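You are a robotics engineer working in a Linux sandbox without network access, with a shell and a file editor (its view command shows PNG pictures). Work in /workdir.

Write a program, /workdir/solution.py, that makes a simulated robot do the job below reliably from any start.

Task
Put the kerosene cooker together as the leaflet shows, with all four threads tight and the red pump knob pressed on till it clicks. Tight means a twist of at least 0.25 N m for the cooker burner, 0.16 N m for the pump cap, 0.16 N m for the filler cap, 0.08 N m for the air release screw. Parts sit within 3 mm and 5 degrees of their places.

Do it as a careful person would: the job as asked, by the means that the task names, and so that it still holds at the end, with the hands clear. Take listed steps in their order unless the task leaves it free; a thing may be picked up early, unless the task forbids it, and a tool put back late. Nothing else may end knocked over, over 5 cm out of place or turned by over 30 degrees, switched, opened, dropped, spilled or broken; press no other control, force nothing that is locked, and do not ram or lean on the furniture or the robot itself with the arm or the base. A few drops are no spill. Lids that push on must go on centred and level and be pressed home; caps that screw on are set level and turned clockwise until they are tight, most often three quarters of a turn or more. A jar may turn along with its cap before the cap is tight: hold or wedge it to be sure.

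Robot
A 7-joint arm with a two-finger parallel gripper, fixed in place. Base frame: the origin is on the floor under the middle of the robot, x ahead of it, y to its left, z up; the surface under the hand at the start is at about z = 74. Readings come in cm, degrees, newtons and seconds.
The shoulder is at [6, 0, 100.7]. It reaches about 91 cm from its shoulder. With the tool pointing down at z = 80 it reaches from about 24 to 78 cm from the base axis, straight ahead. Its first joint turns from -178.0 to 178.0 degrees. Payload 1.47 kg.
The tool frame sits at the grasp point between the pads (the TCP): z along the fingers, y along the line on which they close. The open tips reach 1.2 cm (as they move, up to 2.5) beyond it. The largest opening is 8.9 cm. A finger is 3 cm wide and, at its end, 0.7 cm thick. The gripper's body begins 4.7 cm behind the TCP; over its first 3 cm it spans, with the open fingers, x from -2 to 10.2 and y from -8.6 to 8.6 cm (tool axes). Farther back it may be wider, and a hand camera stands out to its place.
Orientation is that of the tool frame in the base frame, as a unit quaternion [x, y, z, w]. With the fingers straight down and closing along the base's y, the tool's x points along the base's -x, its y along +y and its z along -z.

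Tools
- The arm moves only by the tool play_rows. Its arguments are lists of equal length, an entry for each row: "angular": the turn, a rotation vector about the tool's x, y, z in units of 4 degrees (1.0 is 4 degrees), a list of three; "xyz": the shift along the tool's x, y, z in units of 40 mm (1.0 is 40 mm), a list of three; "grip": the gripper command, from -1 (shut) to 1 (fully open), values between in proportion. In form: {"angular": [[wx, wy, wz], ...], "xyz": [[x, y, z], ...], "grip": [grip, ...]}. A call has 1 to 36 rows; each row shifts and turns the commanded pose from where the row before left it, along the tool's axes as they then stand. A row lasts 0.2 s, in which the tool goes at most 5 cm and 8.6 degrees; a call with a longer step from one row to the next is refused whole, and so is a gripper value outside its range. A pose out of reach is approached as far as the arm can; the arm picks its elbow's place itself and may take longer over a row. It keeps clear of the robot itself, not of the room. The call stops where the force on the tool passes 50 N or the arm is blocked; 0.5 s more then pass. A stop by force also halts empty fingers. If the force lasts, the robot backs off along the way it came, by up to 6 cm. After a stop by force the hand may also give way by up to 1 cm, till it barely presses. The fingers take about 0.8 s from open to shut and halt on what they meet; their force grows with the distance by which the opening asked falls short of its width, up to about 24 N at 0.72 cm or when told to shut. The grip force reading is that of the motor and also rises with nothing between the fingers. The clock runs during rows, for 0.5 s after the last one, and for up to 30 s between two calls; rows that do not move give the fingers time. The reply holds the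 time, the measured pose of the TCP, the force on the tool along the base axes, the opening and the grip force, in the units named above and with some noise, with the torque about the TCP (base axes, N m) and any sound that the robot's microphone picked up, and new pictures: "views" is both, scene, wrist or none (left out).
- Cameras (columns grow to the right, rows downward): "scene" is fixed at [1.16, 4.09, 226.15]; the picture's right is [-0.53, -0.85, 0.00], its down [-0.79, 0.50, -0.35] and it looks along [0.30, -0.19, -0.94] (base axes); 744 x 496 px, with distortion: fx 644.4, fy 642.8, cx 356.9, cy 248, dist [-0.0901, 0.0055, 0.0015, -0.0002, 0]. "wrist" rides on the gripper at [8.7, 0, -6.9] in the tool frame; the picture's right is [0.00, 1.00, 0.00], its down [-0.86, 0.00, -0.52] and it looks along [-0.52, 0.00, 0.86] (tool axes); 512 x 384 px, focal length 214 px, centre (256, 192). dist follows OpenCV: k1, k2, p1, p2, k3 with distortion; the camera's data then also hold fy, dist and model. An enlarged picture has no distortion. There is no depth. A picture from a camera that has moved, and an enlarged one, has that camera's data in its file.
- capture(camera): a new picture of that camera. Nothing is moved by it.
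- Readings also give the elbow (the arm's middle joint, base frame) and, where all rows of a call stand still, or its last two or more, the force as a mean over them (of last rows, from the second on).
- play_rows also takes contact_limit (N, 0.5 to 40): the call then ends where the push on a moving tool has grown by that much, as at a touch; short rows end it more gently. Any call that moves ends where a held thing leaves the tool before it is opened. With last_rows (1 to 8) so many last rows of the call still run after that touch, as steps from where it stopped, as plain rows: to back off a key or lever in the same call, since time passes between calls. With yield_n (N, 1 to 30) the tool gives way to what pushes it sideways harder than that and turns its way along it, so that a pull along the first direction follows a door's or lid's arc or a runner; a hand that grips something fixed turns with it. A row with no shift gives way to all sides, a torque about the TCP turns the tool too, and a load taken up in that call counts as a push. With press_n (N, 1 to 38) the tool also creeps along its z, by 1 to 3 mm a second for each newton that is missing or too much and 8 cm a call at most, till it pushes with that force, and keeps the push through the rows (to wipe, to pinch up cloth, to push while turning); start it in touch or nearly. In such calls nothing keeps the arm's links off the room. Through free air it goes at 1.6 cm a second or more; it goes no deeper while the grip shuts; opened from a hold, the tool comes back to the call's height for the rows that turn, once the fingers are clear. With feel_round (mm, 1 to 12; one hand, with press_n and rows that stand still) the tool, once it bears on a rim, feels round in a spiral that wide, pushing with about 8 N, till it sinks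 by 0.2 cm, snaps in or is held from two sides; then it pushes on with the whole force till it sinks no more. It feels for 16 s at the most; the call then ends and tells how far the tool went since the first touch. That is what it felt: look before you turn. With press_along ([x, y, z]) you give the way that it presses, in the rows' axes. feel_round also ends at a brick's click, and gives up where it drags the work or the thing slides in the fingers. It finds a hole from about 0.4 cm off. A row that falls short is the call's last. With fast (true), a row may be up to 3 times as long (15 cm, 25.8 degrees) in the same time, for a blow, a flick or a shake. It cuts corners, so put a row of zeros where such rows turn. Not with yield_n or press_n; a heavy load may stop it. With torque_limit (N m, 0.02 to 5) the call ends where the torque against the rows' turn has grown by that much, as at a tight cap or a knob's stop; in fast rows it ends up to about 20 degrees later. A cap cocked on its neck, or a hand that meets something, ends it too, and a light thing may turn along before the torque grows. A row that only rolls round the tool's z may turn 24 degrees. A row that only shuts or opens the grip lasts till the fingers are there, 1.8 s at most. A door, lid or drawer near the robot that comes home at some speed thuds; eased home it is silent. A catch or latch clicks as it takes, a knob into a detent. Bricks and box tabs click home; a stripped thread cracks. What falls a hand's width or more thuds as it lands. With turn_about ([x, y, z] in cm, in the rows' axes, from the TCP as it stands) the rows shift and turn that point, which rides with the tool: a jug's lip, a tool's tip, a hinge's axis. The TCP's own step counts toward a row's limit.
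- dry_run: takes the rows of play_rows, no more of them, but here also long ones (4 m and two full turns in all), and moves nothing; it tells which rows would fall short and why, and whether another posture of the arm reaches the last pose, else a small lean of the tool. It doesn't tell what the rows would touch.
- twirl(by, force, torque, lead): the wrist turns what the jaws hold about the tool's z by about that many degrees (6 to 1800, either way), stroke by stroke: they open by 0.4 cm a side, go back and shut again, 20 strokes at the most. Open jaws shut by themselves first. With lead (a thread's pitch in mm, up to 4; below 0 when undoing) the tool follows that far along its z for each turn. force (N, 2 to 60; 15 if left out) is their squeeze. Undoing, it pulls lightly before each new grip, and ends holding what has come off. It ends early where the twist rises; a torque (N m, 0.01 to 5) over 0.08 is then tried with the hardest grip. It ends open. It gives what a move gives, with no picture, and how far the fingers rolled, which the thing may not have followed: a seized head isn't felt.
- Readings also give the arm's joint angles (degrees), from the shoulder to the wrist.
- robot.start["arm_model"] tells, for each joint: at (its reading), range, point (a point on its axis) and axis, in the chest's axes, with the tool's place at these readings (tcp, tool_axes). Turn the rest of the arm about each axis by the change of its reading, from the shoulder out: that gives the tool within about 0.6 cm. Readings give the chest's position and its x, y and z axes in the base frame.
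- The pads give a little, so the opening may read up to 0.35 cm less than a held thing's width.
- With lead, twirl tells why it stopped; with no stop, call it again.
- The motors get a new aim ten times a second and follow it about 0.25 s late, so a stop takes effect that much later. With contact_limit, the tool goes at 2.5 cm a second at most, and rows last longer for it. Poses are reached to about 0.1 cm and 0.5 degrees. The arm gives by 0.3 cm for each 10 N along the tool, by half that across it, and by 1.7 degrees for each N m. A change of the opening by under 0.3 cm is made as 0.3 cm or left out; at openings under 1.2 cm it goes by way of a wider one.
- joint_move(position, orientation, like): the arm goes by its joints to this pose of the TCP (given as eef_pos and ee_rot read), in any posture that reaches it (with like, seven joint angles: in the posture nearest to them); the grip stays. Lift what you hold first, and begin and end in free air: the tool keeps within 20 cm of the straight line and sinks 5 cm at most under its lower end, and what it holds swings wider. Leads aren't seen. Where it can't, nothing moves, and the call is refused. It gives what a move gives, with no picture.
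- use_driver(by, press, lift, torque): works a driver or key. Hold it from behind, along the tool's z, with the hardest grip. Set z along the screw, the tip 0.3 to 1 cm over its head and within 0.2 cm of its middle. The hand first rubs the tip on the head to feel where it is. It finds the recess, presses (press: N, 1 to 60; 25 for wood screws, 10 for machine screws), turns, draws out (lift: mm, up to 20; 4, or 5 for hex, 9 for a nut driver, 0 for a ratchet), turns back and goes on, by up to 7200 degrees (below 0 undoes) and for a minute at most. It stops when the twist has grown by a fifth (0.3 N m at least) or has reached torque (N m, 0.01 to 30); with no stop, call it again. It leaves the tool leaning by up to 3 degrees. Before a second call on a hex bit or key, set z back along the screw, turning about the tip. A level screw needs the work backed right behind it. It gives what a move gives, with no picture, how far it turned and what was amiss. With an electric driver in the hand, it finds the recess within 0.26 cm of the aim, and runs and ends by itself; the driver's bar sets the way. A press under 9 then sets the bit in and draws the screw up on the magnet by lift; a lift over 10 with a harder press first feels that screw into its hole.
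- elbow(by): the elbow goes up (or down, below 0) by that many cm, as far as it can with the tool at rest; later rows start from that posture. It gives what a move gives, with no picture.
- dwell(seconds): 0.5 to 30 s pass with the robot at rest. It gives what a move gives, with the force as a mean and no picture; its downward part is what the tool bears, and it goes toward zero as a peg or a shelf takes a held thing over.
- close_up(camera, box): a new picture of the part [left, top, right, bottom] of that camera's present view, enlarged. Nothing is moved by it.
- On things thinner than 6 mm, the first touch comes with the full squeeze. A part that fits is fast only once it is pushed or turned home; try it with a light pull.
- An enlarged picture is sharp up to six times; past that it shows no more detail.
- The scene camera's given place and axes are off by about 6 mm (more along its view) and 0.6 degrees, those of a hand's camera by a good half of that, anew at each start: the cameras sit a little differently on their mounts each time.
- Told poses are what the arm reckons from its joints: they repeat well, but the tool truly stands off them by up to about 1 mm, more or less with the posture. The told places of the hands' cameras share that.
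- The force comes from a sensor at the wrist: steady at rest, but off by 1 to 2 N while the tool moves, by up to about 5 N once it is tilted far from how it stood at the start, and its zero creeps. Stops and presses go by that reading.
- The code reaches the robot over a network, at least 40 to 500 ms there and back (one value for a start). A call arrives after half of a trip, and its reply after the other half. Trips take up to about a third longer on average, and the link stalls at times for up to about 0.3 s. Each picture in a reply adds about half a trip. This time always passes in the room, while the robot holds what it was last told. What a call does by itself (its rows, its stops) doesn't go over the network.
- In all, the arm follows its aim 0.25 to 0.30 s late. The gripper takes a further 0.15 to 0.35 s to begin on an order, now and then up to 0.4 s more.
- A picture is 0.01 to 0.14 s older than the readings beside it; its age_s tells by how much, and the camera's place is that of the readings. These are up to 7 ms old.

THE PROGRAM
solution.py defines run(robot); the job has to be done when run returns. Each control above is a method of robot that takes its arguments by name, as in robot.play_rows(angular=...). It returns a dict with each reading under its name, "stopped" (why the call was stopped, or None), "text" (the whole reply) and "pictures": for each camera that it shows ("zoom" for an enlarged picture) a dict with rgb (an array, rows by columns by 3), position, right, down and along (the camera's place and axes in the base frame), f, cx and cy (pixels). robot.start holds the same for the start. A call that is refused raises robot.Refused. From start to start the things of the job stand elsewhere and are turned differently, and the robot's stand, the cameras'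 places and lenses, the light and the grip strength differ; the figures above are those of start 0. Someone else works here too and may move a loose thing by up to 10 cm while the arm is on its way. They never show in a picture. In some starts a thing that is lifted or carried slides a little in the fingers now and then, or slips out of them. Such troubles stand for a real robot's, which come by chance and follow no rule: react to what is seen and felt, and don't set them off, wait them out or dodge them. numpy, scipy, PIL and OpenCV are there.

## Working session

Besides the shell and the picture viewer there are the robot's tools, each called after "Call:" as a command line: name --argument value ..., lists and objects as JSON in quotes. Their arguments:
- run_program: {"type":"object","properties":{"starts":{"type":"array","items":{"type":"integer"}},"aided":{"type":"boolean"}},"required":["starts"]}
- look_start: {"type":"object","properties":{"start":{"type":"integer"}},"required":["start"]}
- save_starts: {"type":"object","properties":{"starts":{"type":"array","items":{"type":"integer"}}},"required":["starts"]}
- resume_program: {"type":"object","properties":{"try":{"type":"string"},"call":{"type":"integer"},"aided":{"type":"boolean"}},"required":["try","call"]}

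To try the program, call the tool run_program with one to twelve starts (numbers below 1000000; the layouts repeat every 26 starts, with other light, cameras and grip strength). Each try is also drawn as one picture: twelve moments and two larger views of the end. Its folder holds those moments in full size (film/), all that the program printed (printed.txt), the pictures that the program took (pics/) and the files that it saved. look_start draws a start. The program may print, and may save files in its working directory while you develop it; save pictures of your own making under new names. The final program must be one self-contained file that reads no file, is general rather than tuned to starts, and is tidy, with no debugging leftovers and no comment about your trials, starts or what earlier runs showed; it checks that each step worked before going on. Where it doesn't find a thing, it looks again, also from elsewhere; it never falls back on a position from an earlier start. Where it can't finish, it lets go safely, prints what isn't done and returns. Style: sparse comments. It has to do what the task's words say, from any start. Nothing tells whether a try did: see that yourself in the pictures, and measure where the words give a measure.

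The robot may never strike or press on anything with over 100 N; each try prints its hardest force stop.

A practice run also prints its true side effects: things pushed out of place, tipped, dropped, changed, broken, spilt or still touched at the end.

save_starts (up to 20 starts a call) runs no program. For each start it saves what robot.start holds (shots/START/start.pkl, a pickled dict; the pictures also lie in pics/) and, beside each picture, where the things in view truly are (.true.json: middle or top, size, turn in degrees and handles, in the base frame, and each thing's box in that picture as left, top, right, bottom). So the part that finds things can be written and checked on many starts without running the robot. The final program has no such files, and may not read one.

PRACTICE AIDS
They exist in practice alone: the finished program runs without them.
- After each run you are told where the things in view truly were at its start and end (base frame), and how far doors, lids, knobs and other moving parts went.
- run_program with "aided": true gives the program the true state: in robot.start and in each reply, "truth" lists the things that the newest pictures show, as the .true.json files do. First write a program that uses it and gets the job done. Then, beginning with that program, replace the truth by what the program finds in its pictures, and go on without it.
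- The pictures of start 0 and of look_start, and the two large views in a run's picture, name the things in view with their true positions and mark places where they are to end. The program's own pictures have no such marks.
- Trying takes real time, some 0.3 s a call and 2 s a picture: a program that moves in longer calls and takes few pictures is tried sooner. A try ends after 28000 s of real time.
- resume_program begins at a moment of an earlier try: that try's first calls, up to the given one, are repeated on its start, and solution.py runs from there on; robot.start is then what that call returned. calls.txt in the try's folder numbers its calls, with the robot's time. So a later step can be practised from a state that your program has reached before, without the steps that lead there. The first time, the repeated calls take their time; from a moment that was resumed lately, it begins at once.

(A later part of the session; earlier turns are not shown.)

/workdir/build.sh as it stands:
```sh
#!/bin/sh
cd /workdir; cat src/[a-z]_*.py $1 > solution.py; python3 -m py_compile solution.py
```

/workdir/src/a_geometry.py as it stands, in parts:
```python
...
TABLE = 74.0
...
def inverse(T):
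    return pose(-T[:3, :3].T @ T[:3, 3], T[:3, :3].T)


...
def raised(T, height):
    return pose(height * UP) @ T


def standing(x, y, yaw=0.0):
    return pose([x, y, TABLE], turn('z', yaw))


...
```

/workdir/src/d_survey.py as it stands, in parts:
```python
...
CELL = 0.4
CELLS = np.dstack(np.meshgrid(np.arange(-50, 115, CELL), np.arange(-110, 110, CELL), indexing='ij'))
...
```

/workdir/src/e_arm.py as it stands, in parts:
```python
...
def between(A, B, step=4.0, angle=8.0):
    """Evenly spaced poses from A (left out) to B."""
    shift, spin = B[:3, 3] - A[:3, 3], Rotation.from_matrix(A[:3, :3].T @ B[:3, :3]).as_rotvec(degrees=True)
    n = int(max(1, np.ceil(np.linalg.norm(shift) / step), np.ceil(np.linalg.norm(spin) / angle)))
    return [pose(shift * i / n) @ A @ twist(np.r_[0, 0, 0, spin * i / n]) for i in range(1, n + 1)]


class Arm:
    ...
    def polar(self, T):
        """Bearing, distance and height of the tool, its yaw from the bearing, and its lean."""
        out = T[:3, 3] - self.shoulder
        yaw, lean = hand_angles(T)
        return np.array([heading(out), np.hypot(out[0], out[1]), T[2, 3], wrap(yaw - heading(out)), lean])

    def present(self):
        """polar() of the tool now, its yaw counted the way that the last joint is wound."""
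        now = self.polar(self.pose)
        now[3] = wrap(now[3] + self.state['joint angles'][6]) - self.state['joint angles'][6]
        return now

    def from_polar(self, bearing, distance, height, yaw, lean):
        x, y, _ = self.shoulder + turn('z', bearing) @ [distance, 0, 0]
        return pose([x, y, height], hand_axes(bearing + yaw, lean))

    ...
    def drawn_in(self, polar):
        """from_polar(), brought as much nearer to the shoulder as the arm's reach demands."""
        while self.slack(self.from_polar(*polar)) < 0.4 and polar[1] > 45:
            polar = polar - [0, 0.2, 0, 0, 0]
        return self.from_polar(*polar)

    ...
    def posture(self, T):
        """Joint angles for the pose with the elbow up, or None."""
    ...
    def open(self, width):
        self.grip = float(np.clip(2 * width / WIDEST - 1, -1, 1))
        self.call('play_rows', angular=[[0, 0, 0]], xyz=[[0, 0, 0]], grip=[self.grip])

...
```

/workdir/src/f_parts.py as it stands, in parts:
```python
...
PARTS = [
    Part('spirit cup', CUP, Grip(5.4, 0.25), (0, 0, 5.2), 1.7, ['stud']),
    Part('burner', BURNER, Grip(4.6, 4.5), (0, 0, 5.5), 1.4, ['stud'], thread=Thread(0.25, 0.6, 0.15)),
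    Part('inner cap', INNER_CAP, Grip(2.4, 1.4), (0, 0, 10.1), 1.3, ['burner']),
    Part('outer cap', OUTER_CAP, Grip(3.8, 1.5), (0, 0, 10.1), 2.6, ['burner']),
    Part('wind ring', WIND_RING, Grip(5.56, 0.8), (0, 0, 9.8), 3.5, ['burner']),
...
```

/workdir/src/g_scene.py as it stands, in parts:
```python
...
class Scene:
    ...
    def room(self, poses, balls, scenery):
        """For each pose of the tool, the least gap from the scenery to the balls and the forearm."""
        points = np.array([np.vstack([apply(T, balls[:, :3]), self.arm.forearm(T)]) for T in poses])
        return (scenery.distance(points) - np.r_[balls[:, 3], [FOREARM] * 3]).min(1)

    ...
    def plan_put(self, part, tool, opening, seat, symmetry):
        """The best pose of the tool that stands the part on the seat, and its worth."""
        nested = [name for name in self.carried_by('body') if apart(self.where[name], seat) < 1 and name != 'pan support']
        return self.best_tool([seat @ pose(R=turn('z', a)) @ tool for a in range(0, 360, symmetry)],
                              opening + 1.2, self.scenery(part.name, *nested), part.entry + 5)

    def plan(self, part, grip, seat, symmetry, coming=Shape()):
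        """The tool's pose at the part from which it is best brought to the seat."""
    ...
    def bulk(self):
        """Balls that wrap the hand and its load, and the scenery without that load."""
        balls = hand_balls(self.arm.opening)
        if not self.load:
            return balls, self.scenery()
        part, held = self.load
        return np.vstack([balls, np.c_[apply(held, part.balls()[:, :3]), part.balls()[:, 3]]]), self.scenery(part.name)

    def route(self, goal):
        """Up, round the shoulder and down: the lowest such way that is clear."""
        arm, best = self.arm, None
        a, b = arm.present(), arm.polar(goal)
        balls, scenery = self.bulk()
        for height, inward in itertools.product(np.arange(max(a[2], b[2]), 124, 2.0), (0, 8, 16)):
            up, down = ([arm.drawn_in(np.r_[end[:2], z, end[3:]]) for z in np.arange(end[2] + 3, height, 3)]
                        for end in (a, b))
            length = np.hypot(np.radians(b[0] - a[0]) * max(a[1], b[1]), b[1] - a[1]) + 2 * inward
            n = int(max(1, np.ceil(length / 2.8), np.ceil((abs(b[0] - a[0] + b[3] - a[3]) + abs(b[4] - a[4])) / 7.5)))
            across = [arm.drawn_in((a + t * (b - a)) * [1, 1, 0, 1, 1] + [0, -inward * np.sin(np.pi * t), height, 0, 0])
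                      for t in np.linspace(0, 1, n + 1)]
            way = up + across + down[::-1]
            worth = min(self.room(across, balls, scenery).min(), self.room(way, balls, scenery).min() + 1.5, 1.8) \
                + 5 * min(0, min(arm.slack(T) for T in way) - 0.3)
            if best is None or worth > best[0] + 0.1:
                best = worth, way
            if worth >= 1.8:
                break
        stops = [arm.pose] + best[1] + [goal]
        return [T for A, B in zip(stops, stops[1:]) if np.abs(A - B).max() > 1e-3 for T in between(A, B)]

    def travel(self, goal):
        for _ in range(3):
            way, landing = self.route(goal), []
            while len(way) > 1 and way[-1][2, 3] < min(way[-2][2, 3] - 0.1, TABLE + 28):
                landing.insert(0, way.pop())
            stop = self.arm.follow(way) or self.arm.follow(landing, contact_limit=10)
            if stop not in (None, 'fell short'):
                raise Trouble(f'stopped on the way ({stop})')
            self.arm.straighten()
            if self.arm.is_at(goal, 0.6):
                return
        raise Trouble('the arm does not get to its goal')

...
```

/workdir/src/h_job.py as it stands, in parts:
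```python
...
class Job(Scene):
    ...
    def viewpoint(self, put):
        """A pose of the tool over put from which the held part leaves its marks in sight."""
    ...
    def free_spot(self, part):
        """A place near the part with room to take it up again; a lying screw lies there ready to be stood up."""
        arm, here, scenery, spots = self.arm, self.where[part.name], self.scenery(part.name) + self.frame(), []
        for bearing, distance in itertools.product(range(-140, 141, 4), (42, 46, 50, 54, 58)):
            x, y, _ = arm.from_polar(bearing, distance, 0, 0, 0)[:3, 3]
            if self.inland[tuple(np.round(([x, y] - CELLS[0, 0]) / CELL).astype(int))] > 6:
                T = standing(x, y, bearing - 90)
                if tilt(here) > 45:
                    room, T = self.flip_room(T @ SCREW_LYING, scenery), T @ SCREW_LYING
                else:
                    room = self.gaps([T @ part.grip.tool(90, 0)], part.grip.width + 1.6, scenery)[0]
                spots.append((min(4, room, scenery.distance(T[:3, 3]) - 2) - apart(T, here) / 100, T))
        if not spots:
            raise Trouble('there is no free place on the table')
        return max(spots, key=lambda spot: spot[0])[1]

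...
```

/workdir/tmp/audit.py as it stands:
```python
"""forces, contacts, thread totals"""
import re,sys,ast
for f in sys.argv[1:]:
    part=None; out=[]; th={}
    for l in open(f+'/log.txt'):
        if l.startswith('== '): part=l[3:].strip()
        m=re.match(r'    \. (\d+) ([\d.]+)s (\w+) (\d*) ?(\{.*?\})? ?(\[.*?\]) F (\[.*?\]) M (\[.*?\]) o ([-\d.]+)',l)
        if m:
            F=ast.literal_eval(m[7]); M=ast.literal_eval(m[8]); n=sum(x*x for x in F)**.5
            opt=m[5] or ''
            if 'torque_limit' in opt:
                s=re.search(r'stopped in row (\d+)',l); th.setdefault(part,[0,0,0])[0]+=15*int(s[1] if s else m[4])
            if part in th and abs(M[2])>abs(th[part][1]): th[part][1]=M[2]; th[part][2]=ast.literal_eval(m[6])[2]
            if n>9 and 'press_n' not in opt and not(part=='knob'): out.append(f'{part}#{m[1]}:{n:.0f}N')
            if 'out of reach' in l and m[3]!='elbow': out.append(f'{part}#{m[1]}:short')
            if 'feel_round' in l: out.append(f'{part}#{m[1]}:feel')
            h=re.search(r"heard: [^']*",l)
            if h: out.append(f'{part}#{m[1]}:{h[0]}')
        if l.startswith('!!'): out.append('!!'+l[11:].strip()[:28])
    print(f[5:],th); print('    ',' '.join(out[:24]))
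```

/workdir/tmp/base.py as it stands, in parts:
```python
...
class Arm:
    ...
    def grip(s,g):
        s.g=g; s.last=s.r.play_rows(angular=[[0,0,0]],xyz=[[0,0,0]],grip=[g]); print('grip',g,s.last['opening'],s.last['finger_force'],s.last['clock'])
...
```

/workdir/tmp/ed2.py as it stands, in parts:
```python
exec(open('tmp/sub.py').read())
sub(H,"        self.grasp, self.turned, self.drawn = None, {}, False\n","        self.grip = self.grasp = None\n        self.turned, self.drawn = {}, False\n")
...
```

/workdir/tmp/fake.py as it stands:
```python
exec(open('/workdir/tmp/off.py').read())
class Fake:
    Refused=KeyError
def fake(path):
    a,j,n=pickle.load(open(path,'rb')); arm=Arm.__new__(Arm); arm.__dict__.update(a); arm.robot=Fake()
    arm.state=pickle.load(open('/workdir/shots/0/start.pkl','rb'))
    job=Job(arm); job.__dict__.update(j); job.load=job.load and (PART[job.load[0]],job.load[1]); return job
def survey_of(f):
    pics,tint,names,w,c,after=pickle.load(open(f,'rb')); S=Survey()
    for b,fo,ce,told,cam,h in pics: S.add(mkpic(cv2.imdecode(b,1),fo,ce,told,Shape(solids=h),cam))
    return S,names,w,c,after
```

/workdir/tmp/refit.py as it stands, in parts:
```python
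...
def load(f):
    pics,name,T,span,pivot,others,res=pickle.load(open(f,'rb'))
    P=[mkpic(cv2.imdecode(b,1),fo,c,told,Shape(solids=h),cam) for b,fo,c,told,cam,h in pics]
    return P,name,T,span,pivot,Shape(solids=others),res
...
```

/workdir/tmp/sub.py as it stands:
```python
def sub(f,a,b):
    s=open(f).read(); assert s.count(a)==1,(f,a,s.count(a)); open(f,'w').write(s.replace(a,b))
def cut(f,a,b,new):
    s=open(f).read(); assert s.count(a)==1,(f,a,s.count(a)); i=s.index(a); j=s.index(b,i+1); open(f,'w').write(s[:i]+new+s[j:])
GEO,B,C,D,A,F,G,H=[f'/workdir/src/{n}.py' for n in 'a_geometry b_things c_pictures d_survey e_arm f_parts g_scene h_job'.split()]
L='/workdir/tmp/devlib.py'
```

```bash
cd /workdir; python3 tmp/audit.py runs/020_*; grep -n -B8 -A14 "held thing left" runs/020_start112/log.txt | cut -c1-250 | head -120
```

```text
020_start112 {'burner': [1755, 0.45, 86.17], 'air screw': [2400, -0.14, 89.5]}
     burner#158:10N !!the leg 1 is not where it wa pan support#403:heard: thud !!stopped on the way (stopped  !!stopped on the way (stopped  filler cap#597:heard: thud, thud !!the filler cap is out of rea !!the filler cap is out of rea !!the filler cap is out of rea !!the filler cap is out of rea
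020_start113 {'burner': [1755, 0.55, 86.13], 'air screw': [2415, 0.16, 89.48], 'filler cap': [1335, 0.31, 88.14], 'pump cap': [1245, 0.3, 88.15]}
     !!the inner cap is not where i knob#729:heard: snap
020_start114 {}
     
020_start115 {'burner': [1695, 0.51, 86.16], 'air screw': [2400, -0.14, 89.47], 'filler cap': [1245, 0.26, 88.06], 'pump cap': [1365, 0.27, 88.16]}
     knob#819:heard: snap
020_start116 {}
     
020_start117 {}
     
020_start118 {}
     
020_start119 {}
     
020_start120 {'burner': [1740, 0.55, 86.31], 'air screw': [2385, 0.25, 89.51], 'filler cap': [1320, 0.27, 88.09], 'pump cap': [1260, 0.24, 88.15]}
     knob#700:heard: thud !!stopped on the way (stopped  knob#745:heard: snap
020_start121 {}
     
020_start122 {'burner': [1755, 0.41, 86.12], 'air screw': [2400, 0.25, 89.51], 'filler cap': [1290, 0.24, 88.04], 'pump cap': [1290, -0.26, 88.12]}
     pump cap#671:feel knob#740:heard: snap
020_start123 {'burner': [1695, 0.45, 86.13], 'air screw': [2430, 0.13, 89.47], 'filler cap': [1305, 0.28, 88.08], 'pump cap': [1275, 0.27, 88.16]}
     !!the pump cap is not where it knob#726:heard: snap
243-  fit 40 leg 1 score 0.73 n 93 x [-0.06, -0.18] at [62.72, 15.31, 74.6]
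244-    . 259 475.4s rows 5 {'contact_limit': 8} [62.74, 15.25, 92.26] F [0.2, 0.3, -0.1] M [-0.05, 0.05, -0.01] o 2.83 0.0  
245-    . 260 476.6s dwell   [62.73, 15.26, 92.26] F [0.16, 0.36, -0.06] M [-0.08, 0.05, -0.01] o 2.83 0.1  
246-  fit 41 leg 1 score 0.68 n 93 x [-0.01, 0.02] at [62.72, 15.33, 74.6]
247-    . 262 478.6s rows 1  [62.73, 15.37, 92.27] F [0.3, 0.7, -0.1] M [-0.12, 0.03, -0.01] o 2.83 0.1  
248-    . 263 479.9s dwell   [62.74, 15.35, 92.24] F [-0.1, 0.34, -0.13] M [-0.06, -0.02, -0.01] o 2.83 0.1  
249-    . 264 484.0s rows 17 {'contact_limit': 6} [62.74, 15.4, 87.33] F [0.0, 0.6, 0.1] M [-0.09, 0.03, -0.01] o 2.83 0.1  
250-    . 265 485.4s rows 1  [62.73, 15.4, 87.32] F [0.05, 0.53, 0.21] M [-0.1, 0.02, -0.01] o 1.2 27.9  
251:    . 266 487.2s rows 5  [62.73, 15.39, 92.36] F [0.1, 0.4, 0.2] M [-0.06, 0.02, -0.01] o 0.0 20.9  ['stopped in row 5: the held thing left the tool; the commanded pose is now the measured one']
252-!! TROUBLE the leg 1 is not where it was
253-## saved trouble 266
254-    . 267 489.6s rows 8  [62.72, 15.36, 100.44] F [0.2, 0.1, -0.2] M [-0.02, 0.03, -0.01] o 0.0 20.6  
255-    . 268 492.3s rows 8  [53.67, 10.68, 109.94] F [-0.6, -0.1, 0.6] M [-0.01, -0.05, -0.01] o 0.0 20.3  
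256-    . 269 493.5s dwell   [53.7, 10.71, 109.92] F [-0.54, -0.03, 0.46] M [-0.02, -0.03, -0.01] o 0.0 20.3  
257-    . 276 498.2s rows 8  [47.07, 26.4, 110.05] F [-0.4, 0.2, 0.5] M [-0.03, -0.02, -0.02] o 0.0 19.9  
258-    . 277 499.8s joint_move   [47.08, 26.42, 110.06] F [-0.2, 0.2, 0.4] M [-0.05, -0.02, -0.03] o 0.0 20.3 ['q', 31, -13, 1, 115, 0, 59, 0] 
259-    . 278 501.1s dwell   [47.08, 26.41, 110.06] F [-0.24, 0.15, 0.4] M [-0.04, 0.0, -0.02] o 0.0 20.8  
260--- note 284 missing [] {'holder': [62.2, 23.4, 94, 0]} 15cpu
261-    . 285 523.8s rows 10  [62.08, 15.21, 104.68] F [0.2, 0.3, 0.1] M [-0.05, 0.04, -0.01] o 0.0 20.4 ['q', 20, 20, -6, 78, 2, 81, -2] 
262-    . 286 530.9s rows 2 {'contact_limit': 10} [62.04, 15.2, 98.72] F [-0.1, 0.4, 0.2] M [-0.08, -0.02, -0.02] o 0.0 20.1  
263-    . 287 534.1s dwell   [62.05, 15.19, 98.75] F [-0.13, 0.41, 0.25] M [-0.09, -0.02, -0.01] o 0.0 20.3  
264-  fit 42 leg 1 score 0.76 n 93 x [0.01, -0.06] at [62.77, 15.32, 74.6]
265--- plan leg 1 [15.0, 59.0, 87.0, 4.0, -0.0] 0.1cpu
--
397-    . 396 849.7s rows 1  [48.53, -45.53, 79.46] F [0.1, 0.7, 0.4] M [-0.12, 0.02, -0.02] o 2.08 0.0  
398-    . 397 851.0s dwell   [48.53, -45.52, 79.46] F [0.1, 0.68, 0.4] M [-0.11, 0.03, -0.02] o 2.08 0.1  
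399-    . 398 852.0s rows 1  [48.62, -45.45, 79.44] F [0.1, 0.6, 0.3] M [-0.09, 0.03, -0.02] o 2.08 0.0  
400-    . 399 853.4s dwell   [48.61, -45.46, 79.44] F [0.15, 0.62, 0.25] M [-0.1, 0.04, -0.02] o 2.08 0.0  
401-    . 400 856.0s rows 9 {'contact_limit': 6} [48.54, -45.47, 77.01] F [0.1, 0.3, 0.3] M [-0.05, 0.03, -0.03] o 2.08 0.0  
402-    . 401 857.7s rows 1  [48.56, -45.46, 77.06] F [0.07, 0.51, 0.42] M [-0.11, -0.13, 0.09] o 0.6 27.7  
403-    . 402 859.6s rows 5  [48.56, -45.37, 82.05] F [0.1, 0.4, -3.3] M [-0.04, 0.19, -0.04] o 0.6 28.0  
404--- viewpoint [2.1, 38.1, 99.5, -0.4, -0.3] 0.9cpu
405:    . 403 863.9s rows 27  [51.35, -36.54, 99.55] F [-0.3, 1.3, 0.5] M [-0.16, 0.0, -0.02] o 0.0 22.7 ['q', -22, 23, -21, 84, 8, 75, -34] ['heard: thud', 'stopped in row 10: the held thing left the tool; the commanded pose is now the measured one'
406:!! TROUBLE stopped on the way (stopped in row 10: the held thing left the tool; the commanded pose is now the measured one)
407-## saved trouble 403
408-    . 404 865.8s rows 5  [51.35, -36.51, 104.02] F [0.0, 0.3, 0.0] M [-0.06, 0.02, -0.03] o 0.0 22.7  
409-    . 405 868.8s rows 10  [40.69, -36.75, 109.97] F [-0.9, 0.6, 0.6] M [-0.07, -0.08, -0.01] o 0.0 22.9 ['q', -21, -11, -23, 112, -6, 59, 4] 
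410-    . 406 870.4s joint_move   [40.68, -36.75, 109.99] F [-1.0, 0.3, 0.9] M [-0.03, -0.09, 0.0] o 0.0 23.3 ['q', -46, -10, -1, 112, 0, 58, 0] 
411-    . 407 871.7s dwell   [40.69, -36.75, 109.99] F [-0.92, 0.48, 0.8] M [-0.05, -0.07, 0.0] o 0.0 23.3  
412-    . 414 876.8s rows 8  [51.13, -22.71, 109.95] F [-0.8, 0.3, 0.7] M [-0.05, -0.08, 0.0] o 0.0 22.8  
413-    . 415 878.2s dwell   [51.11, -22.74, 109.97] F [-0.91, 0.33, 0.6] M [-0.05, -0.11, 0.01] o 0.0 23.3  
414--- note 421 missing [] {'pan support': [54.2, -43.6, 77, 0]} 20cpu
415--- plan pan support [-44.0, 61.0, 77.0, 31.0, 0.0] 0.1cpu
416-    . 422 912.1s rows 1  [51.11, -22.74, 109.97] F [-0.96, 0.28, 0.61] M [-0.04, -0.09, 0.01] o 2.08 0.0  
417-    . 423 915.9s rows 12  [49.6, -42.43, 101.97] F [-0.1, 0.6, -0.2] M [-0.11, 0.0, -0.02] o 2.08 0.1 ['q', -46, 28, 3, 71, -2, 81, -30] 
418-    . 424 923.9s rows 6 {'contact_limit': 10} [49.6, -42.5, 84.03] F [0.0, 0.3, 0.6] M [-0.06, 0.01, -0.02] o 2.08 0.1  
419-    . 425 925.2s dwell   [49.61, -42.51, 84.05] F [-0.07, 0.41, 0.69] M [-0.07, 0.0, -0.02] o 2.08 0.1  
420-  fit 73 pan support score 0.69 n 324 x [-0.06, -0.07, -0.04] at [54.15, -43.69, 74.0]
--
600-    . 589 1276.1s dwell   [31.04, -39.95, 79.12] F [-0.05, 0.47, 0.15] M [-0.08, 0.01, -0.01] o 4.8 0.1  
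601-  fit 96 filler cap score 0.58 n 90 x [-0.02, 0.03] at [31.0, -40.0, 74.0]
602-    . 591 1277.7s rows 1  [30.96, -40.02, 79.12] F [-0.1, 0.6, 0.1] M [-0.09, -0.01, -0.01] o 4.8 0.1  
603-    . 592 1278.9s dwell   [30.97, -40.02, 79.12] F [-0.1, 0.55, 0.15] M [-0.08, -0.02, -0.01] o 4.8 0.1  
604-    . 593 1281.5s rows 9 {'contact_limit': 6} [30.99, -40.0, 76.68] F [-0.1, 0.6, 0.2] M [-0.09, -0.01, -0.01] o 4.8 0.1  
605-    . 594 1283.4s rows 1  [30.97, -40.04, 76.67] F [-0.02, 0.48, 0.25] M [-0.08, 0.03, -0.02] o 3.19 27.7  
606-    . 595 1285.2s rows 5  [30.97, -39.96, 81.66] F [0.0, 0.2, -0.1] M [-0.03, -0.01, -0.01] o 3.19 27.1  
607--- viewpoint [-20.2, 45.9, 93.5, 7.0, -0.1] 0.1cpu
608:    . 596 1289.2s rows 16  [48.47, -17.87, 93.47] F [-0.1, 1.0, 0.3] M [-0.12, -0.02, -0.01] o 2.11 0.0 ['q', -10, 0, -12, 122, 0, 57, -6] ['stopped in row 16: the held thing left the tool; the commanded pose is now the measured one']
609:!! TROUBLE stopped on the way (stopped in row 16: the held thing left the tool; the commanded pose is now the measured one)
610-## saved trouble 596
611-    . 597 1291.5s rows 8  [48.38, -17.91, 101.42] F [0.1, 0.4, -0.1] M [-0.05, 0.02, -0.02] o 0.0 22.7  ['heard: thud, thud']
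612-    . 598 1293.5s rows 4  [49.17, -15.81, 104.03] F [0.2, 0.5, 0.3] M [-0.07, 0.04, 0.0] o 0.0 22.9  
613-    . 599 1296.8s rows 2 {'contact_limit': 10} [49.14, -15.82, 98.04] F [-0.1, 0.6, 0.3] M [-0.1, -0.01, -0.02] o 0.0 22.4  
614-    . 600 1298.0s dwell   [49.14, -15.82, 98.02] F [-0.06, 0.56, 0.34] M [-0.1, 0.0, -0.01] o 0.0 22.4  
615-  fit 97 filler cap score 0.17 n 90 x [0.53, -0.5] at [49.63, -16.32, 85.4]
616-    . 602 1301.8s rows 10  [34.53, -18.44, 110.04] F [-0.9, 0.0, 0.8] M [0.02, -0.08, 0.03] o 0.0 22.4 ['q', -18, -44, -10, 137, -10, 67, 9] 
617-    . 603 1303.0s dwell   [34.56, -18.46, 110.04] F [-0.85, 0.23, 0.73] M [-0.01, -0.08, 0.02] o 0.0 22.7  
618-    . 610 1307.2s rows 7  [39.14, -7.52, 110.11] F [-0.8, -0.3, 0.8] M [0.05, -0.06, 0.03] o 0.0 22.7  
619-    . 611 1308.5s dwell   [39.13, -7.55, 110.01] F [-0.75, 0.0, 0.77] M [0.02, -0.04, 0.02] o 0.0 22.8  
620--- note 617 missing ['filler cap'] {} 2cpu
621-    . 618 1315.1s rows 10  [56.69, -11.6, 117.96] F [-1.2, 0.2, -0.2] M [-0.03, -0.15, 0.02] o 0.0 22.8 ['q', -5, -10, -7, 102, -2, 63, 1] 
622-    . 619 1316.4s dwell   [56.7, -11.6, 118.09] F [-1.13, 0.04, 0.69] M [0.01, -0.11, 0.04] o 0.0 22.4  
623-    . 626 1321.5s rows 11  [55.66, 15.37, 118.0] F [-1.0, 0.2, 0.8] M [-0.05, -0.08, -0.02] o 0.0 23.2 ['q', 8, -10, 8, 102, 2, 63, -1] 
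```

View /workdir/runs/020_start112/film.png

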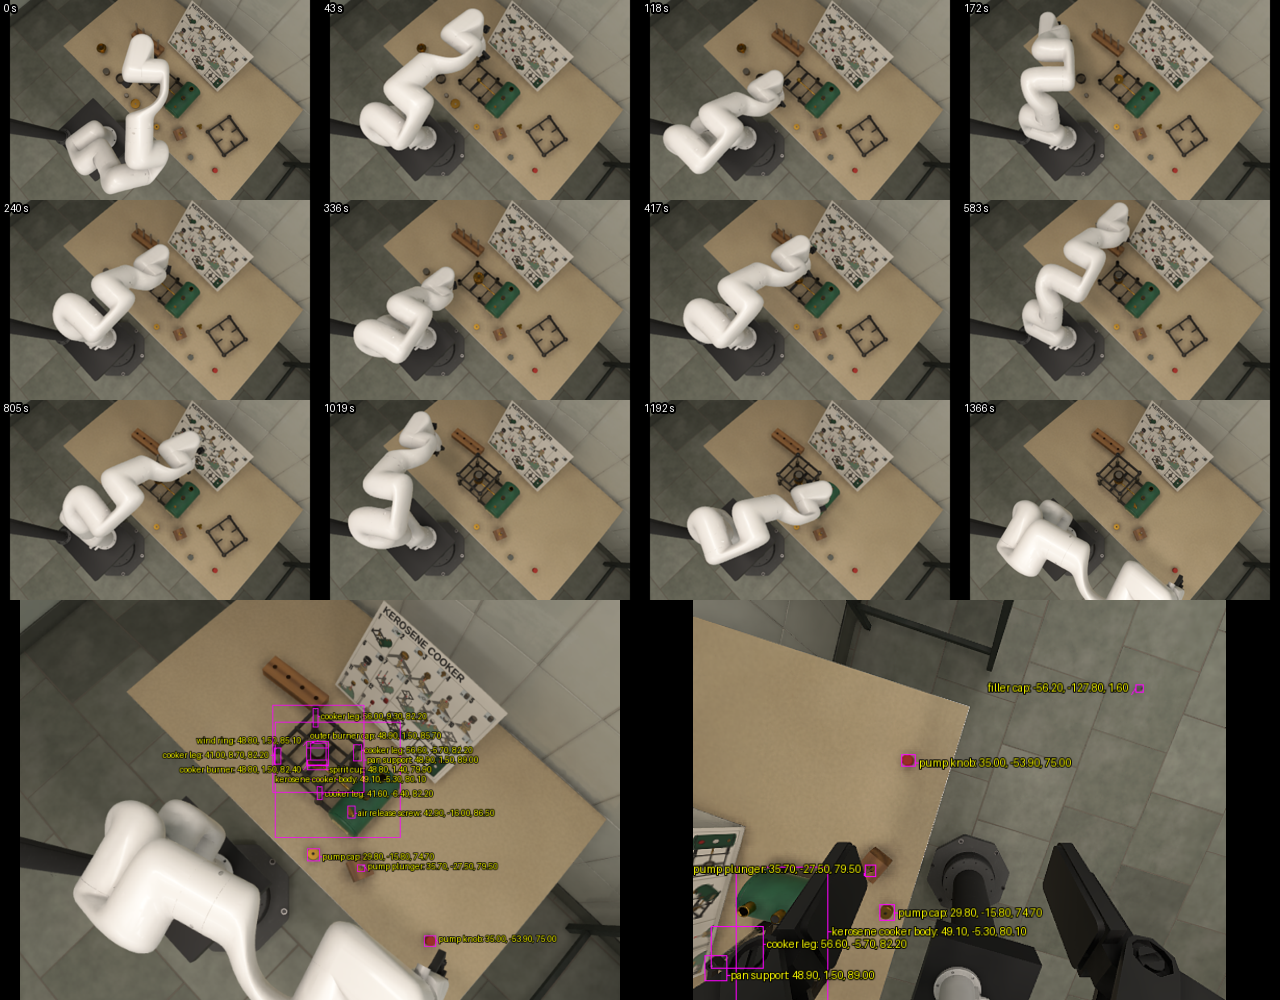

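```bash
cd /workdir && for s in 113 120 123; do echo "=== $s"; grep -B5 -A22 "^!!" runs/020_start$s/log.txt | grep -v "dwell" | cut -c1-210 | head -26; done; echo; grep -B16 -A4 feel_round runs/020_start122/log.txt | grep -v dwell | cut -c1-250; grep -h "tighten\|free_spot\|^cpu" runs/020_start1{13,15,20,22,23}/log.txt | grep -v "tighten burner\|tighten air\|tighten filler"
```

```text
=== 113
  fit 15 inner cap score 0.72 n 98 x [0.13, -0.08] at [12.27, 42.48, 74.0]
    . 203 401.8s rows 10 {'contact_limit': 8} [12.29, 42.46, 79.96] F [-0.2, 0.5, 0.1] M [-0.07, -0.03, 0.0] o 4.0 0.1  
  fit 16 inner cap score -0.02 n 98 x [0.0, 0.0] at [12.27, 42.48, 74.0]
!! TROUBLE the inner cap is not where it was
## saved trouble 205
    . 206 406.6s rows 8  [12.24, 42.52, 87.97] F [-0.1, 0.3, 0.0] M [-0.04, -0.01, 0.0] o 4.0 0.0  
    . 207 410.2s rows 13  [16.46, 31.33, 110.02] F [0.1, 0.6, -0.3] M [-0.06, 0.0, -0.02] o 4.0 0.1 ['q', 40, -46, 20, 135, 20, 74, -19] 
    . 208 411.9s joint_move   [16.49, 31.37, 110.0] F [-0.1, 0.1, 0.1] M [0.0, -0.02, -0.01] o 4.0 0.1 ['q', 70, -42, 1, 136, 1, 70, -1] 
    . 216 419.1s rows 6  [5.05, 32.89, 110.01] F [0.0, 0.6, 0.1] M [-0.07, -0.01, -0.01] o 4.0 0.0  
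-- note 223 missing [] {'inner cap': [17.4, 35.0, 0, 0]} 3cpu
-- plan inner cap [72.0, 37.0, 78.0, 3.0, -0.0] 0.1cpu
    . 224 428.3s rows 1  [5.08, 32.89, 110.0] F [-0.02, 0.49, -0.05] M [-0.02, 0.0, -0.01] o 4.0 0.0  
    . 225 430.8s rows 8  [17.4, 35.11, 102.9] F [-0.3, 0.0, 0.4] M [0.0, -0.03, 0.0] o 4.0 0.1  
    . 226 439.0s rows 6 {'contact_limit': 10} [17.45, 34.92, 84.86] F [-0.1, 0.2, 0.0] M [-0.02, -0.01, 0.0] o 4.0 0.0  
  fit 17 inner cap score 0.68 n 98 x [0.06, -0.03] at [17.45, 34.95, 74.0]
    . 229 444.7s rows 10 {'contact_limit': 8} [17.46, 34.94, 79.91] F [-0.1, 0.3, 0.4] M [-0.04, -0.01, 0.0] o 4.0 0.0  
  fit 18 inner cap score 0.68 n 98 x [-0.01, 0.0] at [17.44, 34.95, 74.0]
    . 232 449.2s rows 7 {'contact_limit': 6} [17.48, 34.91, 77.93] F [-0.1, 0.6, 0.0] M [-0.08, -0.01, 0.0] o 4.0 0.1  
    . 233 451.0s rows 1  [17.48, 34.91, 77.95] F [0.03, 0.38, 0.24] M [-0.08, 0.03, 0.0] o 2.4 27.4  
    . 234 452.9s rows 5  [17.44, 34.94, 82.95] F [-0.2, 0.4, -0.1] M [-0.05, -0.03, -0.01] o 2.4 27.7  
-- viewpoint [65.4, 55.1, 93.8, 5.0, -0.3] 0.6cpu
    . 235 457.0s rows 11  [29.01, 50.0, 93.87] F [-0.1, 0.7, -0.4] M [-0.1, -0.01, 0.0] o 2.4 27.7 ['q', 64, 16, 1, 101, 0, 62, -5] 
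=== 120
    . 697 1563.4s rows 9 {'contact_limit': 6} [59.25, 5.7, 76.88] F [0.7, 0.2, -0.5] M [-0.03, 0.09, 0.0] o 4.35 0.0  
    . 698 1565.6s rows 1  [59.25, 5.7, 76.9] F [0.66, 0.41, 0.02] M [-0.08, 0.07, 0.0] o 2.56 25.7  
    . 699 1567.5s rows 5  [59.22, 5.73, 81.84] F [0.8, 0.4, -0.4] M [-0.07, 0.13, 0.0] o 2.56 25.8  
-- viewpoint [45.5, 63.0, 97.2, 4.7, -0.1] 0.3cpu
    . 700 1570.7s rows 22  [59.8, 14.55, 97.22] F [0.7, 0.3, 0.1] M [-0.04, 0.11, -0.01] o 0.0 18.9 ['q', 12, 17, 4, 95, -2, 69, 5] ['heard: thud', 'stopped in row 10: the held thing left the tool; the commande
!! TROUBLE stopped on the way (stopped in row 10: the held thing left the tool; the commanded pose is now the measured one)
## saved trouble 700
    . 701 1573.0s rows 7  [59.75, 14.56, 103.99] F [0.8, 0.4, -0.4] M [-0.07, 0.13, 0.0] o 0.0 18.3  
    . 702 1576.5s rows 9  [49.54, 3.95, 110.07] F [1.3, 0.6, -0.2] M [-0.08, 0.19, -0.03] o 0.0 19.1 ['q', 7, -23, -1, 124, -1, 60, 0] 
    . 710 1584.1s rows 8  [45.58, 18.66, 109.92] F [0.8, 0.3, -0.1] M [-0.04, 0.1, -0.01] o 0.0 19.0  
-- note 717 missing [] {'knob': [59.4, 10.4, 0, 0]} 1cpu
-- plan knob [11.0, 54.0, 77.0, -41.0, -0.0] 0.2cpu
    . 718 1591.5s rows 1  [45.57, 18.65, 109.92] F [0.9, 0.35, -0.12] M [-0.05, 0.11, -0.01] o 4.16 0.1  
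    . 719 1595.0s rows 13  [59.45, 10.3, 104.83] F [0.8, 0.6, 0.1] M [-0.11, 0.1, -0.01] o 4.16 0.1 ['q', 6, 13, 6, 87, -1, 80, 42] 
    . 720 1604.4s rows 7 {'contact_limit': 10} [59.38, 10.41, 83.69] F [0.7, 0.3, 0.0] M [-0.06, 0.09, -0.01] o 4.16 0.0  
  fit 112 knob score 0.77 n 114 x [0.04, -0.02] at [59.48, 10.35, 74.0]
    . 723 1609.5s rows 9 {'contact_limit': 8} [59.42, 10.38, 79.4] F [0.6, 0.6, 0.2] M [-0.1, 0.08, 0.0] o 4.16 0.0  
  fit 113 knob score 0.79 n 114 x [0.01, 0.01] at [59.49, 10.36, 74.0]
    . 726 1612.7s rows 1  [59.51, 10.31, 79.44] F [0.9, 0.5, -0.1] M [-0.08, 0.12, 0.0] o 4.16 0.1  
    . 728 1616.7s rows 9 {'contact_limit': 6} [59.48, 10.34, 76.85] F [0.7, 0.4, -0.1] M [-0.06, 0.1, -0.01] o 4.16 0.2  
    . 729 1619.0s rows 1  [59.44, 10.36, 76.86] F [0.83, 0.42, -0.08] M [-0.08, 0.12, -0.02] o 2.6 26.1  
    . 730 1620.9s rows 5  [59.41, 10.37, 81.8] F [0.7, 0.3, -0.6] M [-0.06, 0.1, -0.02] o 2.6 26.4  
-- viewpoint [45.5, 63.0, 97.2, 4.6, -0.1] 0.3cpu
=== 123
  fit 107 pump cap score 0.73 n 70 x [0.06, -0.01] at [30.09, -9.2, 74.0]
    . 595 1360.3s rows 7 {'contact_limit': 6} [30.0, -9.19, 76.84] F [-0.2, 0.3, -0.5] M [-0.05, -0.03, -0.01] o 4.8 0.0  
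    . 596 1362.4s rows 1  [30.0, -9.19, 76.84] F [-0.22, 0.41, -0.35] M [-0.08, -0.05, -0.01] o 3.19 27.6  
    . 597 1363.9s rows 5  [30.03, -9.16, 81.05] F [-0.4, 0.3, 0.1] M [-0.05, -0.08, -0.02] o 0.0 22.6  ['stopped in row 5: the held thing left the tool; the commanded pose is now the measured one']
!! TROUBLE the pump cap is not where it was
## saved trouble 597
    . 598 1366.5s rows 8  [30.05, -9.15, 89.05] F [-0.2, 0.2, -0.3] M [-0.04, -0.04, -0.02] o 0.0 22.5  
    . 599 1369.6s rows 11  [34.4, -16.97, 109.93] F [-0.1, 0.2, -0.6] M [-0.05, -0.04, -0.01] o 0.0 22.1 ['q', -15, -29, -11, 122, -6, 87, 6] 
    . 607 1376.0s rows 6  [38.45, -6.11, 110.08] F [-0.2, 0.3, -0.5] M [-0.04, -0.05, -0.01] o 0.0 23.0  
-- note 614 missing [] {'pump cap': [30.0, -9.7, 0, 0]} 2cpu
-- plan pump cap [-22.0, 26.0, 77.0, 7.0, -8.0] 1.3cpu
    . 615 1385.1s rows 1  [38.44, -6.14, 110.09] F [-0.27, 0.13, -0.48] M [-0.05, -0.06, -0.01] o 4.75 0.0  
    . 616 1387.4s rows 7  [30.0, -9.75, 104.8] F [-0.1, 0.2, -0.4] M [-0.03, -0.03, -0.01] o 4.75 0.1  
    . 617 1396.7s rows 7 {'contact_limit': 10} [29.96, -9.66, 83.97] F [-0.2, 0.3, -1.0] M [-0.04, -0.02, -0.03] o 4.75 0.0  
  fit 108 pump cap score 0.7 n 70 x [-0.06, 0.02] at [29.94, -9.65, 74.0]
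    . 620 1401.9s rows 11 {'contact_limit': 8} [29.93, -9.7, 78.94] F [-0.2, 0.4, -0.3] M [-0.07, -0.05, -0.03] o 4.75 0.0  
  fit 109 pump cap score 0.73 n 70 x [0.02, 0.0] at [29.96, -9.65, 74.0]
    . 623 1406.3s rows 7 {'contact_limit': 6} [29.93, -9.63, 76.89] F [-0.2, 0.2, -0.4] M [-0.04, -0.04, -0.01] o 4.75 0.1  
    . 624 1408.5s rows 1  [29.94, -9.62, 76.91] F [-0.19, 0.34, -0.39] M [-0.05, -0.04, -0.02] o 3.17 27.8  
    . 625 1410.4s rows 5  [29.9, -9.61, 81.93] F [-0.2, 0.3, -0.6] M [-0.05, -0.05, -0.03] o 3.17 28.0  
-- viewpoint [-6.1, 48.3, 97.4, 7.1, -8.4] 0.5cpu
    . 626 1415.2s rows 16  [54.09, -5.08, 97.44] F [-0.2, 0.3, -0.8] M [-0.05, -0.04, -0.01] o 3.17 28.1 ['q', -2, 9, -4, 103, 0, 76, -7] 

  fit 115 pump cap score 0.57 n 68 x [-0.13, 0.01, 1.58] at [59.26, 41.79, 94.64]
  fit 116 pump cap score 0.57 n 68 x [0.02, -0.13, 0.03, 1.42] at [59.27, 41.81, 94.66]
  fit 117 plunger score 0.71 n 66 x [-0.03, 0.0] at [59.18, 41.95, 80.0]
  fit 118 pump score 0.66 n 61 x [-0.0, -0.01] at [59.21, 41.94, 74.0]
    . 659 1407.3s rows 9 {'contact_limit': 8} [59.07, 41.89, 93.01] F [-0.5, 0.1, -0.2] M [0.01, -0.05, -0.01] o 3.2 27.6  
    . 661 1414.1s rows 23 {'contact_limit': 5} [59.15, 41.92, 89.59] F [-0.4, -0.1, -0.3] M [0.02, -0.04, 0.0] o 3.2 27.3  
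    . 663 1416.3s rows 1  [59.14, 41.92, 89.59] F [-0.5, -0.1, -0.2] M [0.03, -0.04, 0.0] o 3.2 27.4  
    . 665 1418.6s rows 1  [59.02, 41.98, 89.59] F [-0.3, 0.0, -0.2] M [0.01, -0.03, -0.02] o 3.2 27.7  
    . 667 1420.8s rows 1  [59.03, 41.97, 89.58] F [-0.4, 0.0, -0.2] M [0.02, -0.03, -0.01] o 3.2 27.6  
    . 669 1423.0s rows 1  [59.13, 41.91, 89.56] F [-0.3, -0.2, 0.1] M [0.04, -0.02, -0.01] o 3.2 27.8  
    . 670 1425.7s rows 15 {'contact_limit': 5} [59.17, 41.97, 88.82] F [-0.6, -0.3, 0.3] M [0.02, -0.01, 0.0] o 3.2 27.7  ['stopped in row 9: the force on the tool change']
    . 671 1428.5s rows 10 {'press_n': 8, 'feel_round': 3} [59.09, 41.88, 88.1] F [-1.95, -1.26, 4.25] M [0.0, -0.01, -0.03] o 3.16 27.1  ['the tool went since the first touch: [-0.1, -0.11, -0.64]', 'stopped in row 10: it sank and bears again, or is 
    . 672 1430.2s rows 1  [59.09, 41.88, 88.1] F [-0.18, 0.08, 0.24] M [0.01, 0.0, -0.01] o 4.4 0.0  
    . 673 1431.2s rows 1  [59.09, 41.88, 88.1] F [-0.24, -0.04, 0.23] M [0.02, -0.01, -0.01] o 4.4 0.0  
    . 674 1432.2s rows 1 {'contact_limit': 8} [59.23, 41.98, 88.22] F [-0.1, 0.3, -0.1] M [-0.05, 0.01, -0.01] o 4.4 0.1  
    . 675 1434.2s rows 6  [59.28, 41.94, 88.18] F [-0.1, 0.1, 0.2] M [0.01, -0.01, -0.01] o 4.4 0.0  
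-- free_spot air screw [57.1, -3.6] 0.6cpu
-- tighten pump cap {'burner': 1456, 'air screw': 2153, 'filler cap': 1089, 'pump cap': 1069} 0.1cpu
cpu 238.33
-- free_spot air screw [14.2, 46.5] 0.5cpu
-- free_spot air screw [14.2, 46.5] 0.5cpu
-- tighten pump cap {'burner': 1454, 'air screw': 2153, 'filler cap': 1067, 'pump cap': 1092} 0.1cpu
cpu 282.1
-- free_spot air screw [11.4, 50.9] 0.5cpu
-- tighten pump cap {'burner': 1458, 'air screw': 2154, 'filler cap': 1083, 'pump cap': 1069} 0.1cpu
cpu 236.31
-- free_spot air screw [18.4, 49.7] 0.4cpu
-- free_spot air screw [18.4, 49.7] 0.3cpu
-- tighten pump cap {'burner': 1454, 'air screw': 2157, 'filler cap': 1077, 'pump cap': 1080} 0.1cpu
cpu 229.7
-- free_spot air screw [32.6, 34.1] 0.9cpu
-- tighten pump cap {'burner': 1454, 'air screw': 2162, 'filler cap': 1084, 'pump cap': 1072} 0.1cpu
cpu 244.47
```

```bash
cd /workdir && cat > tmp/ed3.py <<'EOF'
exec(open('tmp/sub.py').read())
cut(G,"    def route(self, goal):","    def travel(self, goal):",'''    def from_edge(self, T):
        """How far that place lies within the table's edge."""
        return self.inland[tuple(np.round((T[:2, 3] - CELLS[0, 0]) / CELL).astype(int))]

    def way_round(self, a, b, inward, balls, scenery):
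        """Poses up from a, round the shoulder and down to b. A load is lifted no sooner than it has to be."""
        length = np.hypot(np.radians(b[0] - a[0]) * max(a[1], b[1]), b[1] - a[1]) + 2 * abs(inward)
        n = int(max(1, np.ceil(length / 2.8), np.ceil((abs(b[0] - a[0] + b[3] - a[3]) + abs(b[4] - a[4])) / 7.5)))
        track = np.linspace(a, b, n + 1) - np.outer(np.sin(np.linspace(0, np.pi, n + 1)), [0, inward, 0, 0, 0])
        track[:, 2], track[-1, 2], blocked = a[2], max(a[2], b[2]), np.arange(n + 1)
        while len(blocked) and track[blocked, 2].max() < 122:
            blocked = blocked[self.room([self.arm.drawn_in(p) for p in track[blocked]], balls, scenery) < 2]
            track[blocked, 2] += 2
        heights = np.maximum.accumulate(track[:, 2])
        track[:, 2] = [max(heights[i:] - np.arange(n + 1 - i) * (3 if self.load else 0)) for i in range(n + 1)]
        up, down = ([np.r_[end[:2], z, end[3:]] for z in np.arange(end[2] + 3, top, 3)]
                    for end, top in ((a, track[0, 2]), (b, track[-1, 2])))
        return [self.arm.drawn_in(p) for p in (*up, *track, *down[::-1])]

    def route(self, goal):
        """The lowest clear way to the goal; with a load it keeps over the table."""
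        arm, (balls, scenery) = self.arm, self.bulk()

        def worth(way):
            edge = min(self.from_edge(T) for T in way) if self.load else 6
            return 6 * min(self.room(way, balls, scenery).min(), 1.8) + 30 * min(min(map(arm.slack, way)), 0.3) \\
                + 2 * min(edge, 6) - np.mean([T[2, 3] for T in way]) / 2 - len(way) / 3

        way = max((self.way_round(arm.present(), arm.polar(goal), inward, balls, scenery) for inward in (0, 8, 16)),
                  key=worth)
        stops = [arm.pose, *way, goal]
        return [T for A, B in zip(stops, stops[1:]) if np.abs(A - B).max() > 1e-3 for T in between(A, B)]

''')
sub(H,"""            x, y, _ = arm.from_polar(bearing, distance, 0, 0, 0)[:3, 3]
            if self.inland[tuple(np.round(([x, y] - CELLS[0, 0]) / CELL).astype(int))] > 6:
                T = standing(x, y, bearing - 90)
""","""            T = standing(*arm.from_polar(bearing, distance, 0, 0, 0)[:2, 3], bearing - 90)
            if self.from_edge(T) > 6:
""")
EOF
python3 tmp/ed3.py && ./build.sh tmp/devlib.py
cat > tmp/t10.py <<'EOF'
exec(open('/workdir/tmp/fake.py').read())
def setpose(arm,T,opening):
    j=arm.posture(T)
    arm.state=dict(arm.state,eef_pos=T[:3,3].tolist(),ee_rot=Rotation.from_matrix(T[:3,:3]).as_quat().tolist(),opening=opening)
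    arm.state['joint angles']=list(j) if j is not None else [0]*6+[-arm.polar(T)[3]]
for run_ in sys.argv[1:]:
    job=fake(sorted(glob.glob(run_+'/s0*.pkl'))[0]); arm=job.arm; print(run_)
    for part in PARTS:
        if part.name=='air screw': job.where[part.name]=standing(*job.free_spot(part)[:2,3],0)
        seat=job.where['body']@part.seat
        take=job.plan(part,part.grip,seat,part.symmetry)
        job.load=part,inverse(take)@job.where[part.name]; job.carrier.pop(part.name,None)
        setpose(arm,raised(take,5),part.grip.width)
        put=job.plan_put(part,inverse(job.load[1]),arm.opening,seat,part.symmetry)[1]
        above=job.viewpoint(put); t=time.process_time(); way=job.route(above); t=time.process_time()-t
        balls,sc=job.bulk()
        print(f'  {part.name:12} {t:.1f}s gap {job.room(way,balls,sc).min():.1f} slack {min(map(arm.slack,way)):.1f} edge {min(map(job.from_edge,way)):.0f}',' '.join(f'{(T@job.load[1])[2,3]-TABLE:.0f}' for T in way))
        job.load=None; job.where[part.name]=seat; job.carrier[part.name]='body'
EOF
python3 tmp/t10.py runs/020_start112 runs/020_start122
```

```text
runs/020_start112
  spirit cup   0.1s gap 2.9 slack 6.3 edge 9 5 5 7 7 9 11 13
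  burner       0.1s gap 2.4 slack 20.2 edge 16 5 5 5 5 5 5 5 5 5 5 5 7 9 11 11 14
  inner cap    0.1s gap 2.1 slack 4.6 edge 7 5 5 5 5 5 5 7 7 9 9 9 9 9 11 13 15 15 15 15 16
  outer cap    0.1s gap 2.1 slack 13.4 edge 9 5 5 5 7 7 7 7 7 9 12 15 17 18
  wind ring    0.1s gap 2.4 slack 10.5 edge 12 5 5 7 9 11 14 17 17 20
  leg 1        0.1s gap 2.4 slack 10.5 edge 16 8 8 8 8 8 8 8 8 8 10
  leg 2        0.1s gap 2.4 slack 9.3 edge 32 8 8 8 8 8 10
  leg 3        0.1s gap 2.3 slack 7.7 edge 17 8 8 8 8 8 8 8 8 8 11 14 16 16 16 16 16 16 16 16 16 16 16 16 13 10
  leg 4        0.1s gap 2.3 slack 5.7 edge 29 8 8 8 8 8 8 8 8 8 8 8 8 8 8 8 8 10
  pan support  0.2s gap 2.5 slack 11.0 edge 20 5 5 5 5 8 11 13 15 15 15 15 17 19 19 19 19 19 19 19 19 22
  air screw    0.2s gap 2.4 slack 18.0 edge 18 5 7 10 13 16 19 19 19 19 19 19 19 19 19 19 19 19 17
  filler cap   0.1s gap 2.2 slack 21.6 edge 8 5 5 5 7 7 7 7 9 11 13 15 17
  plunger      0.1s gap 2.4 slack 14.1 edge 11 8 8 8 8 8 10 12 14 16 16 17
  pump cap     0.1s gap 2.5 slack 6.9 edge 8 8 11 14 17 17 17 17 17 19 20
  knob         0.1s gap 2.3 slack 11.8 edge 12 5 5 5 5 5 5 5 5 5 5 5 6 9 12 15 15 17 20
runs/020_start122
  spirit cup   0.1s gap 2.8 slack 10.5 edge 9 5 5 7 7 9 9 9 9 9 9 11 13
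  burner       0.1s gap 2.8 slack 6.0 edge 16 5 5 5 5 5 5 7 7 7 7 9 9 9 9 9 11 11 11 14
  inner cap    0.2s gap 2.0 slack 0.4 edge 24 7 7 7 9 9 9 9 11 11 11 11 11 13 13 13 13 13 13 13 13 13 13 15 15 15 15 15 15 16
  outer cap    0.1s gap 2.4 slack 8.7 edge 14 5 7 9 9 12 15 17 18
  wind ring    0.1s gap 2.9 slack 8.3 edge 10 5 8 10 11 12 14 16 17 17 18 20
  leg 1        0.1s gap 2.4 slack 4.3 edge 16 8 8 8 8 8 10
  leg 2        0.1s gap 2.4 slack 4.3 edge 26 8 8 8 8 8 10
  leg 3        0.1s gap 2.0 slack 3.6 edge 18 8 8 8 8 8 8 10 13 16 16 16 16 16 16 16 13 10
  leg 4        0.1s gap 2.4 slack 3.0 edge 25 8 8 8 8 8 9 12 15 18 18 18 18 18 18 18 18 16 13 10
  pan support  0.2s gap 2.4 slack 4.9 edge 20 5 7 10 13 15 15 15 15 17 19 19 19 19 19 19 19 22
  air screw    0.1s gap 2.1 slack 12.7 edge 8 5 5 5 5 5 7 9 9 9 9 9 9 11 14 17 19 19 19 19 19 17
  filler cap   0.1s gap 2.4 slack 8.2 edge 17 5 5 5 5 6 8 10 11 13 15 17
  plunger      0.1s gap 2.1 slack 4.7 edge 8 8 8 8 8 8 8 8 8 10 13 16 16 17
  pump cap     0.1s gap 2.7 slack 1.1 edge 11 5 5 5 5 5 5 5 5 5 5 7 8 10 12 13 14 16 18 19 20
  knob         0.1s gap 2.1 slack 5.4 edge 8 5 5 5 5 5 7 7 10 13 15 17 17 17 19 20
```

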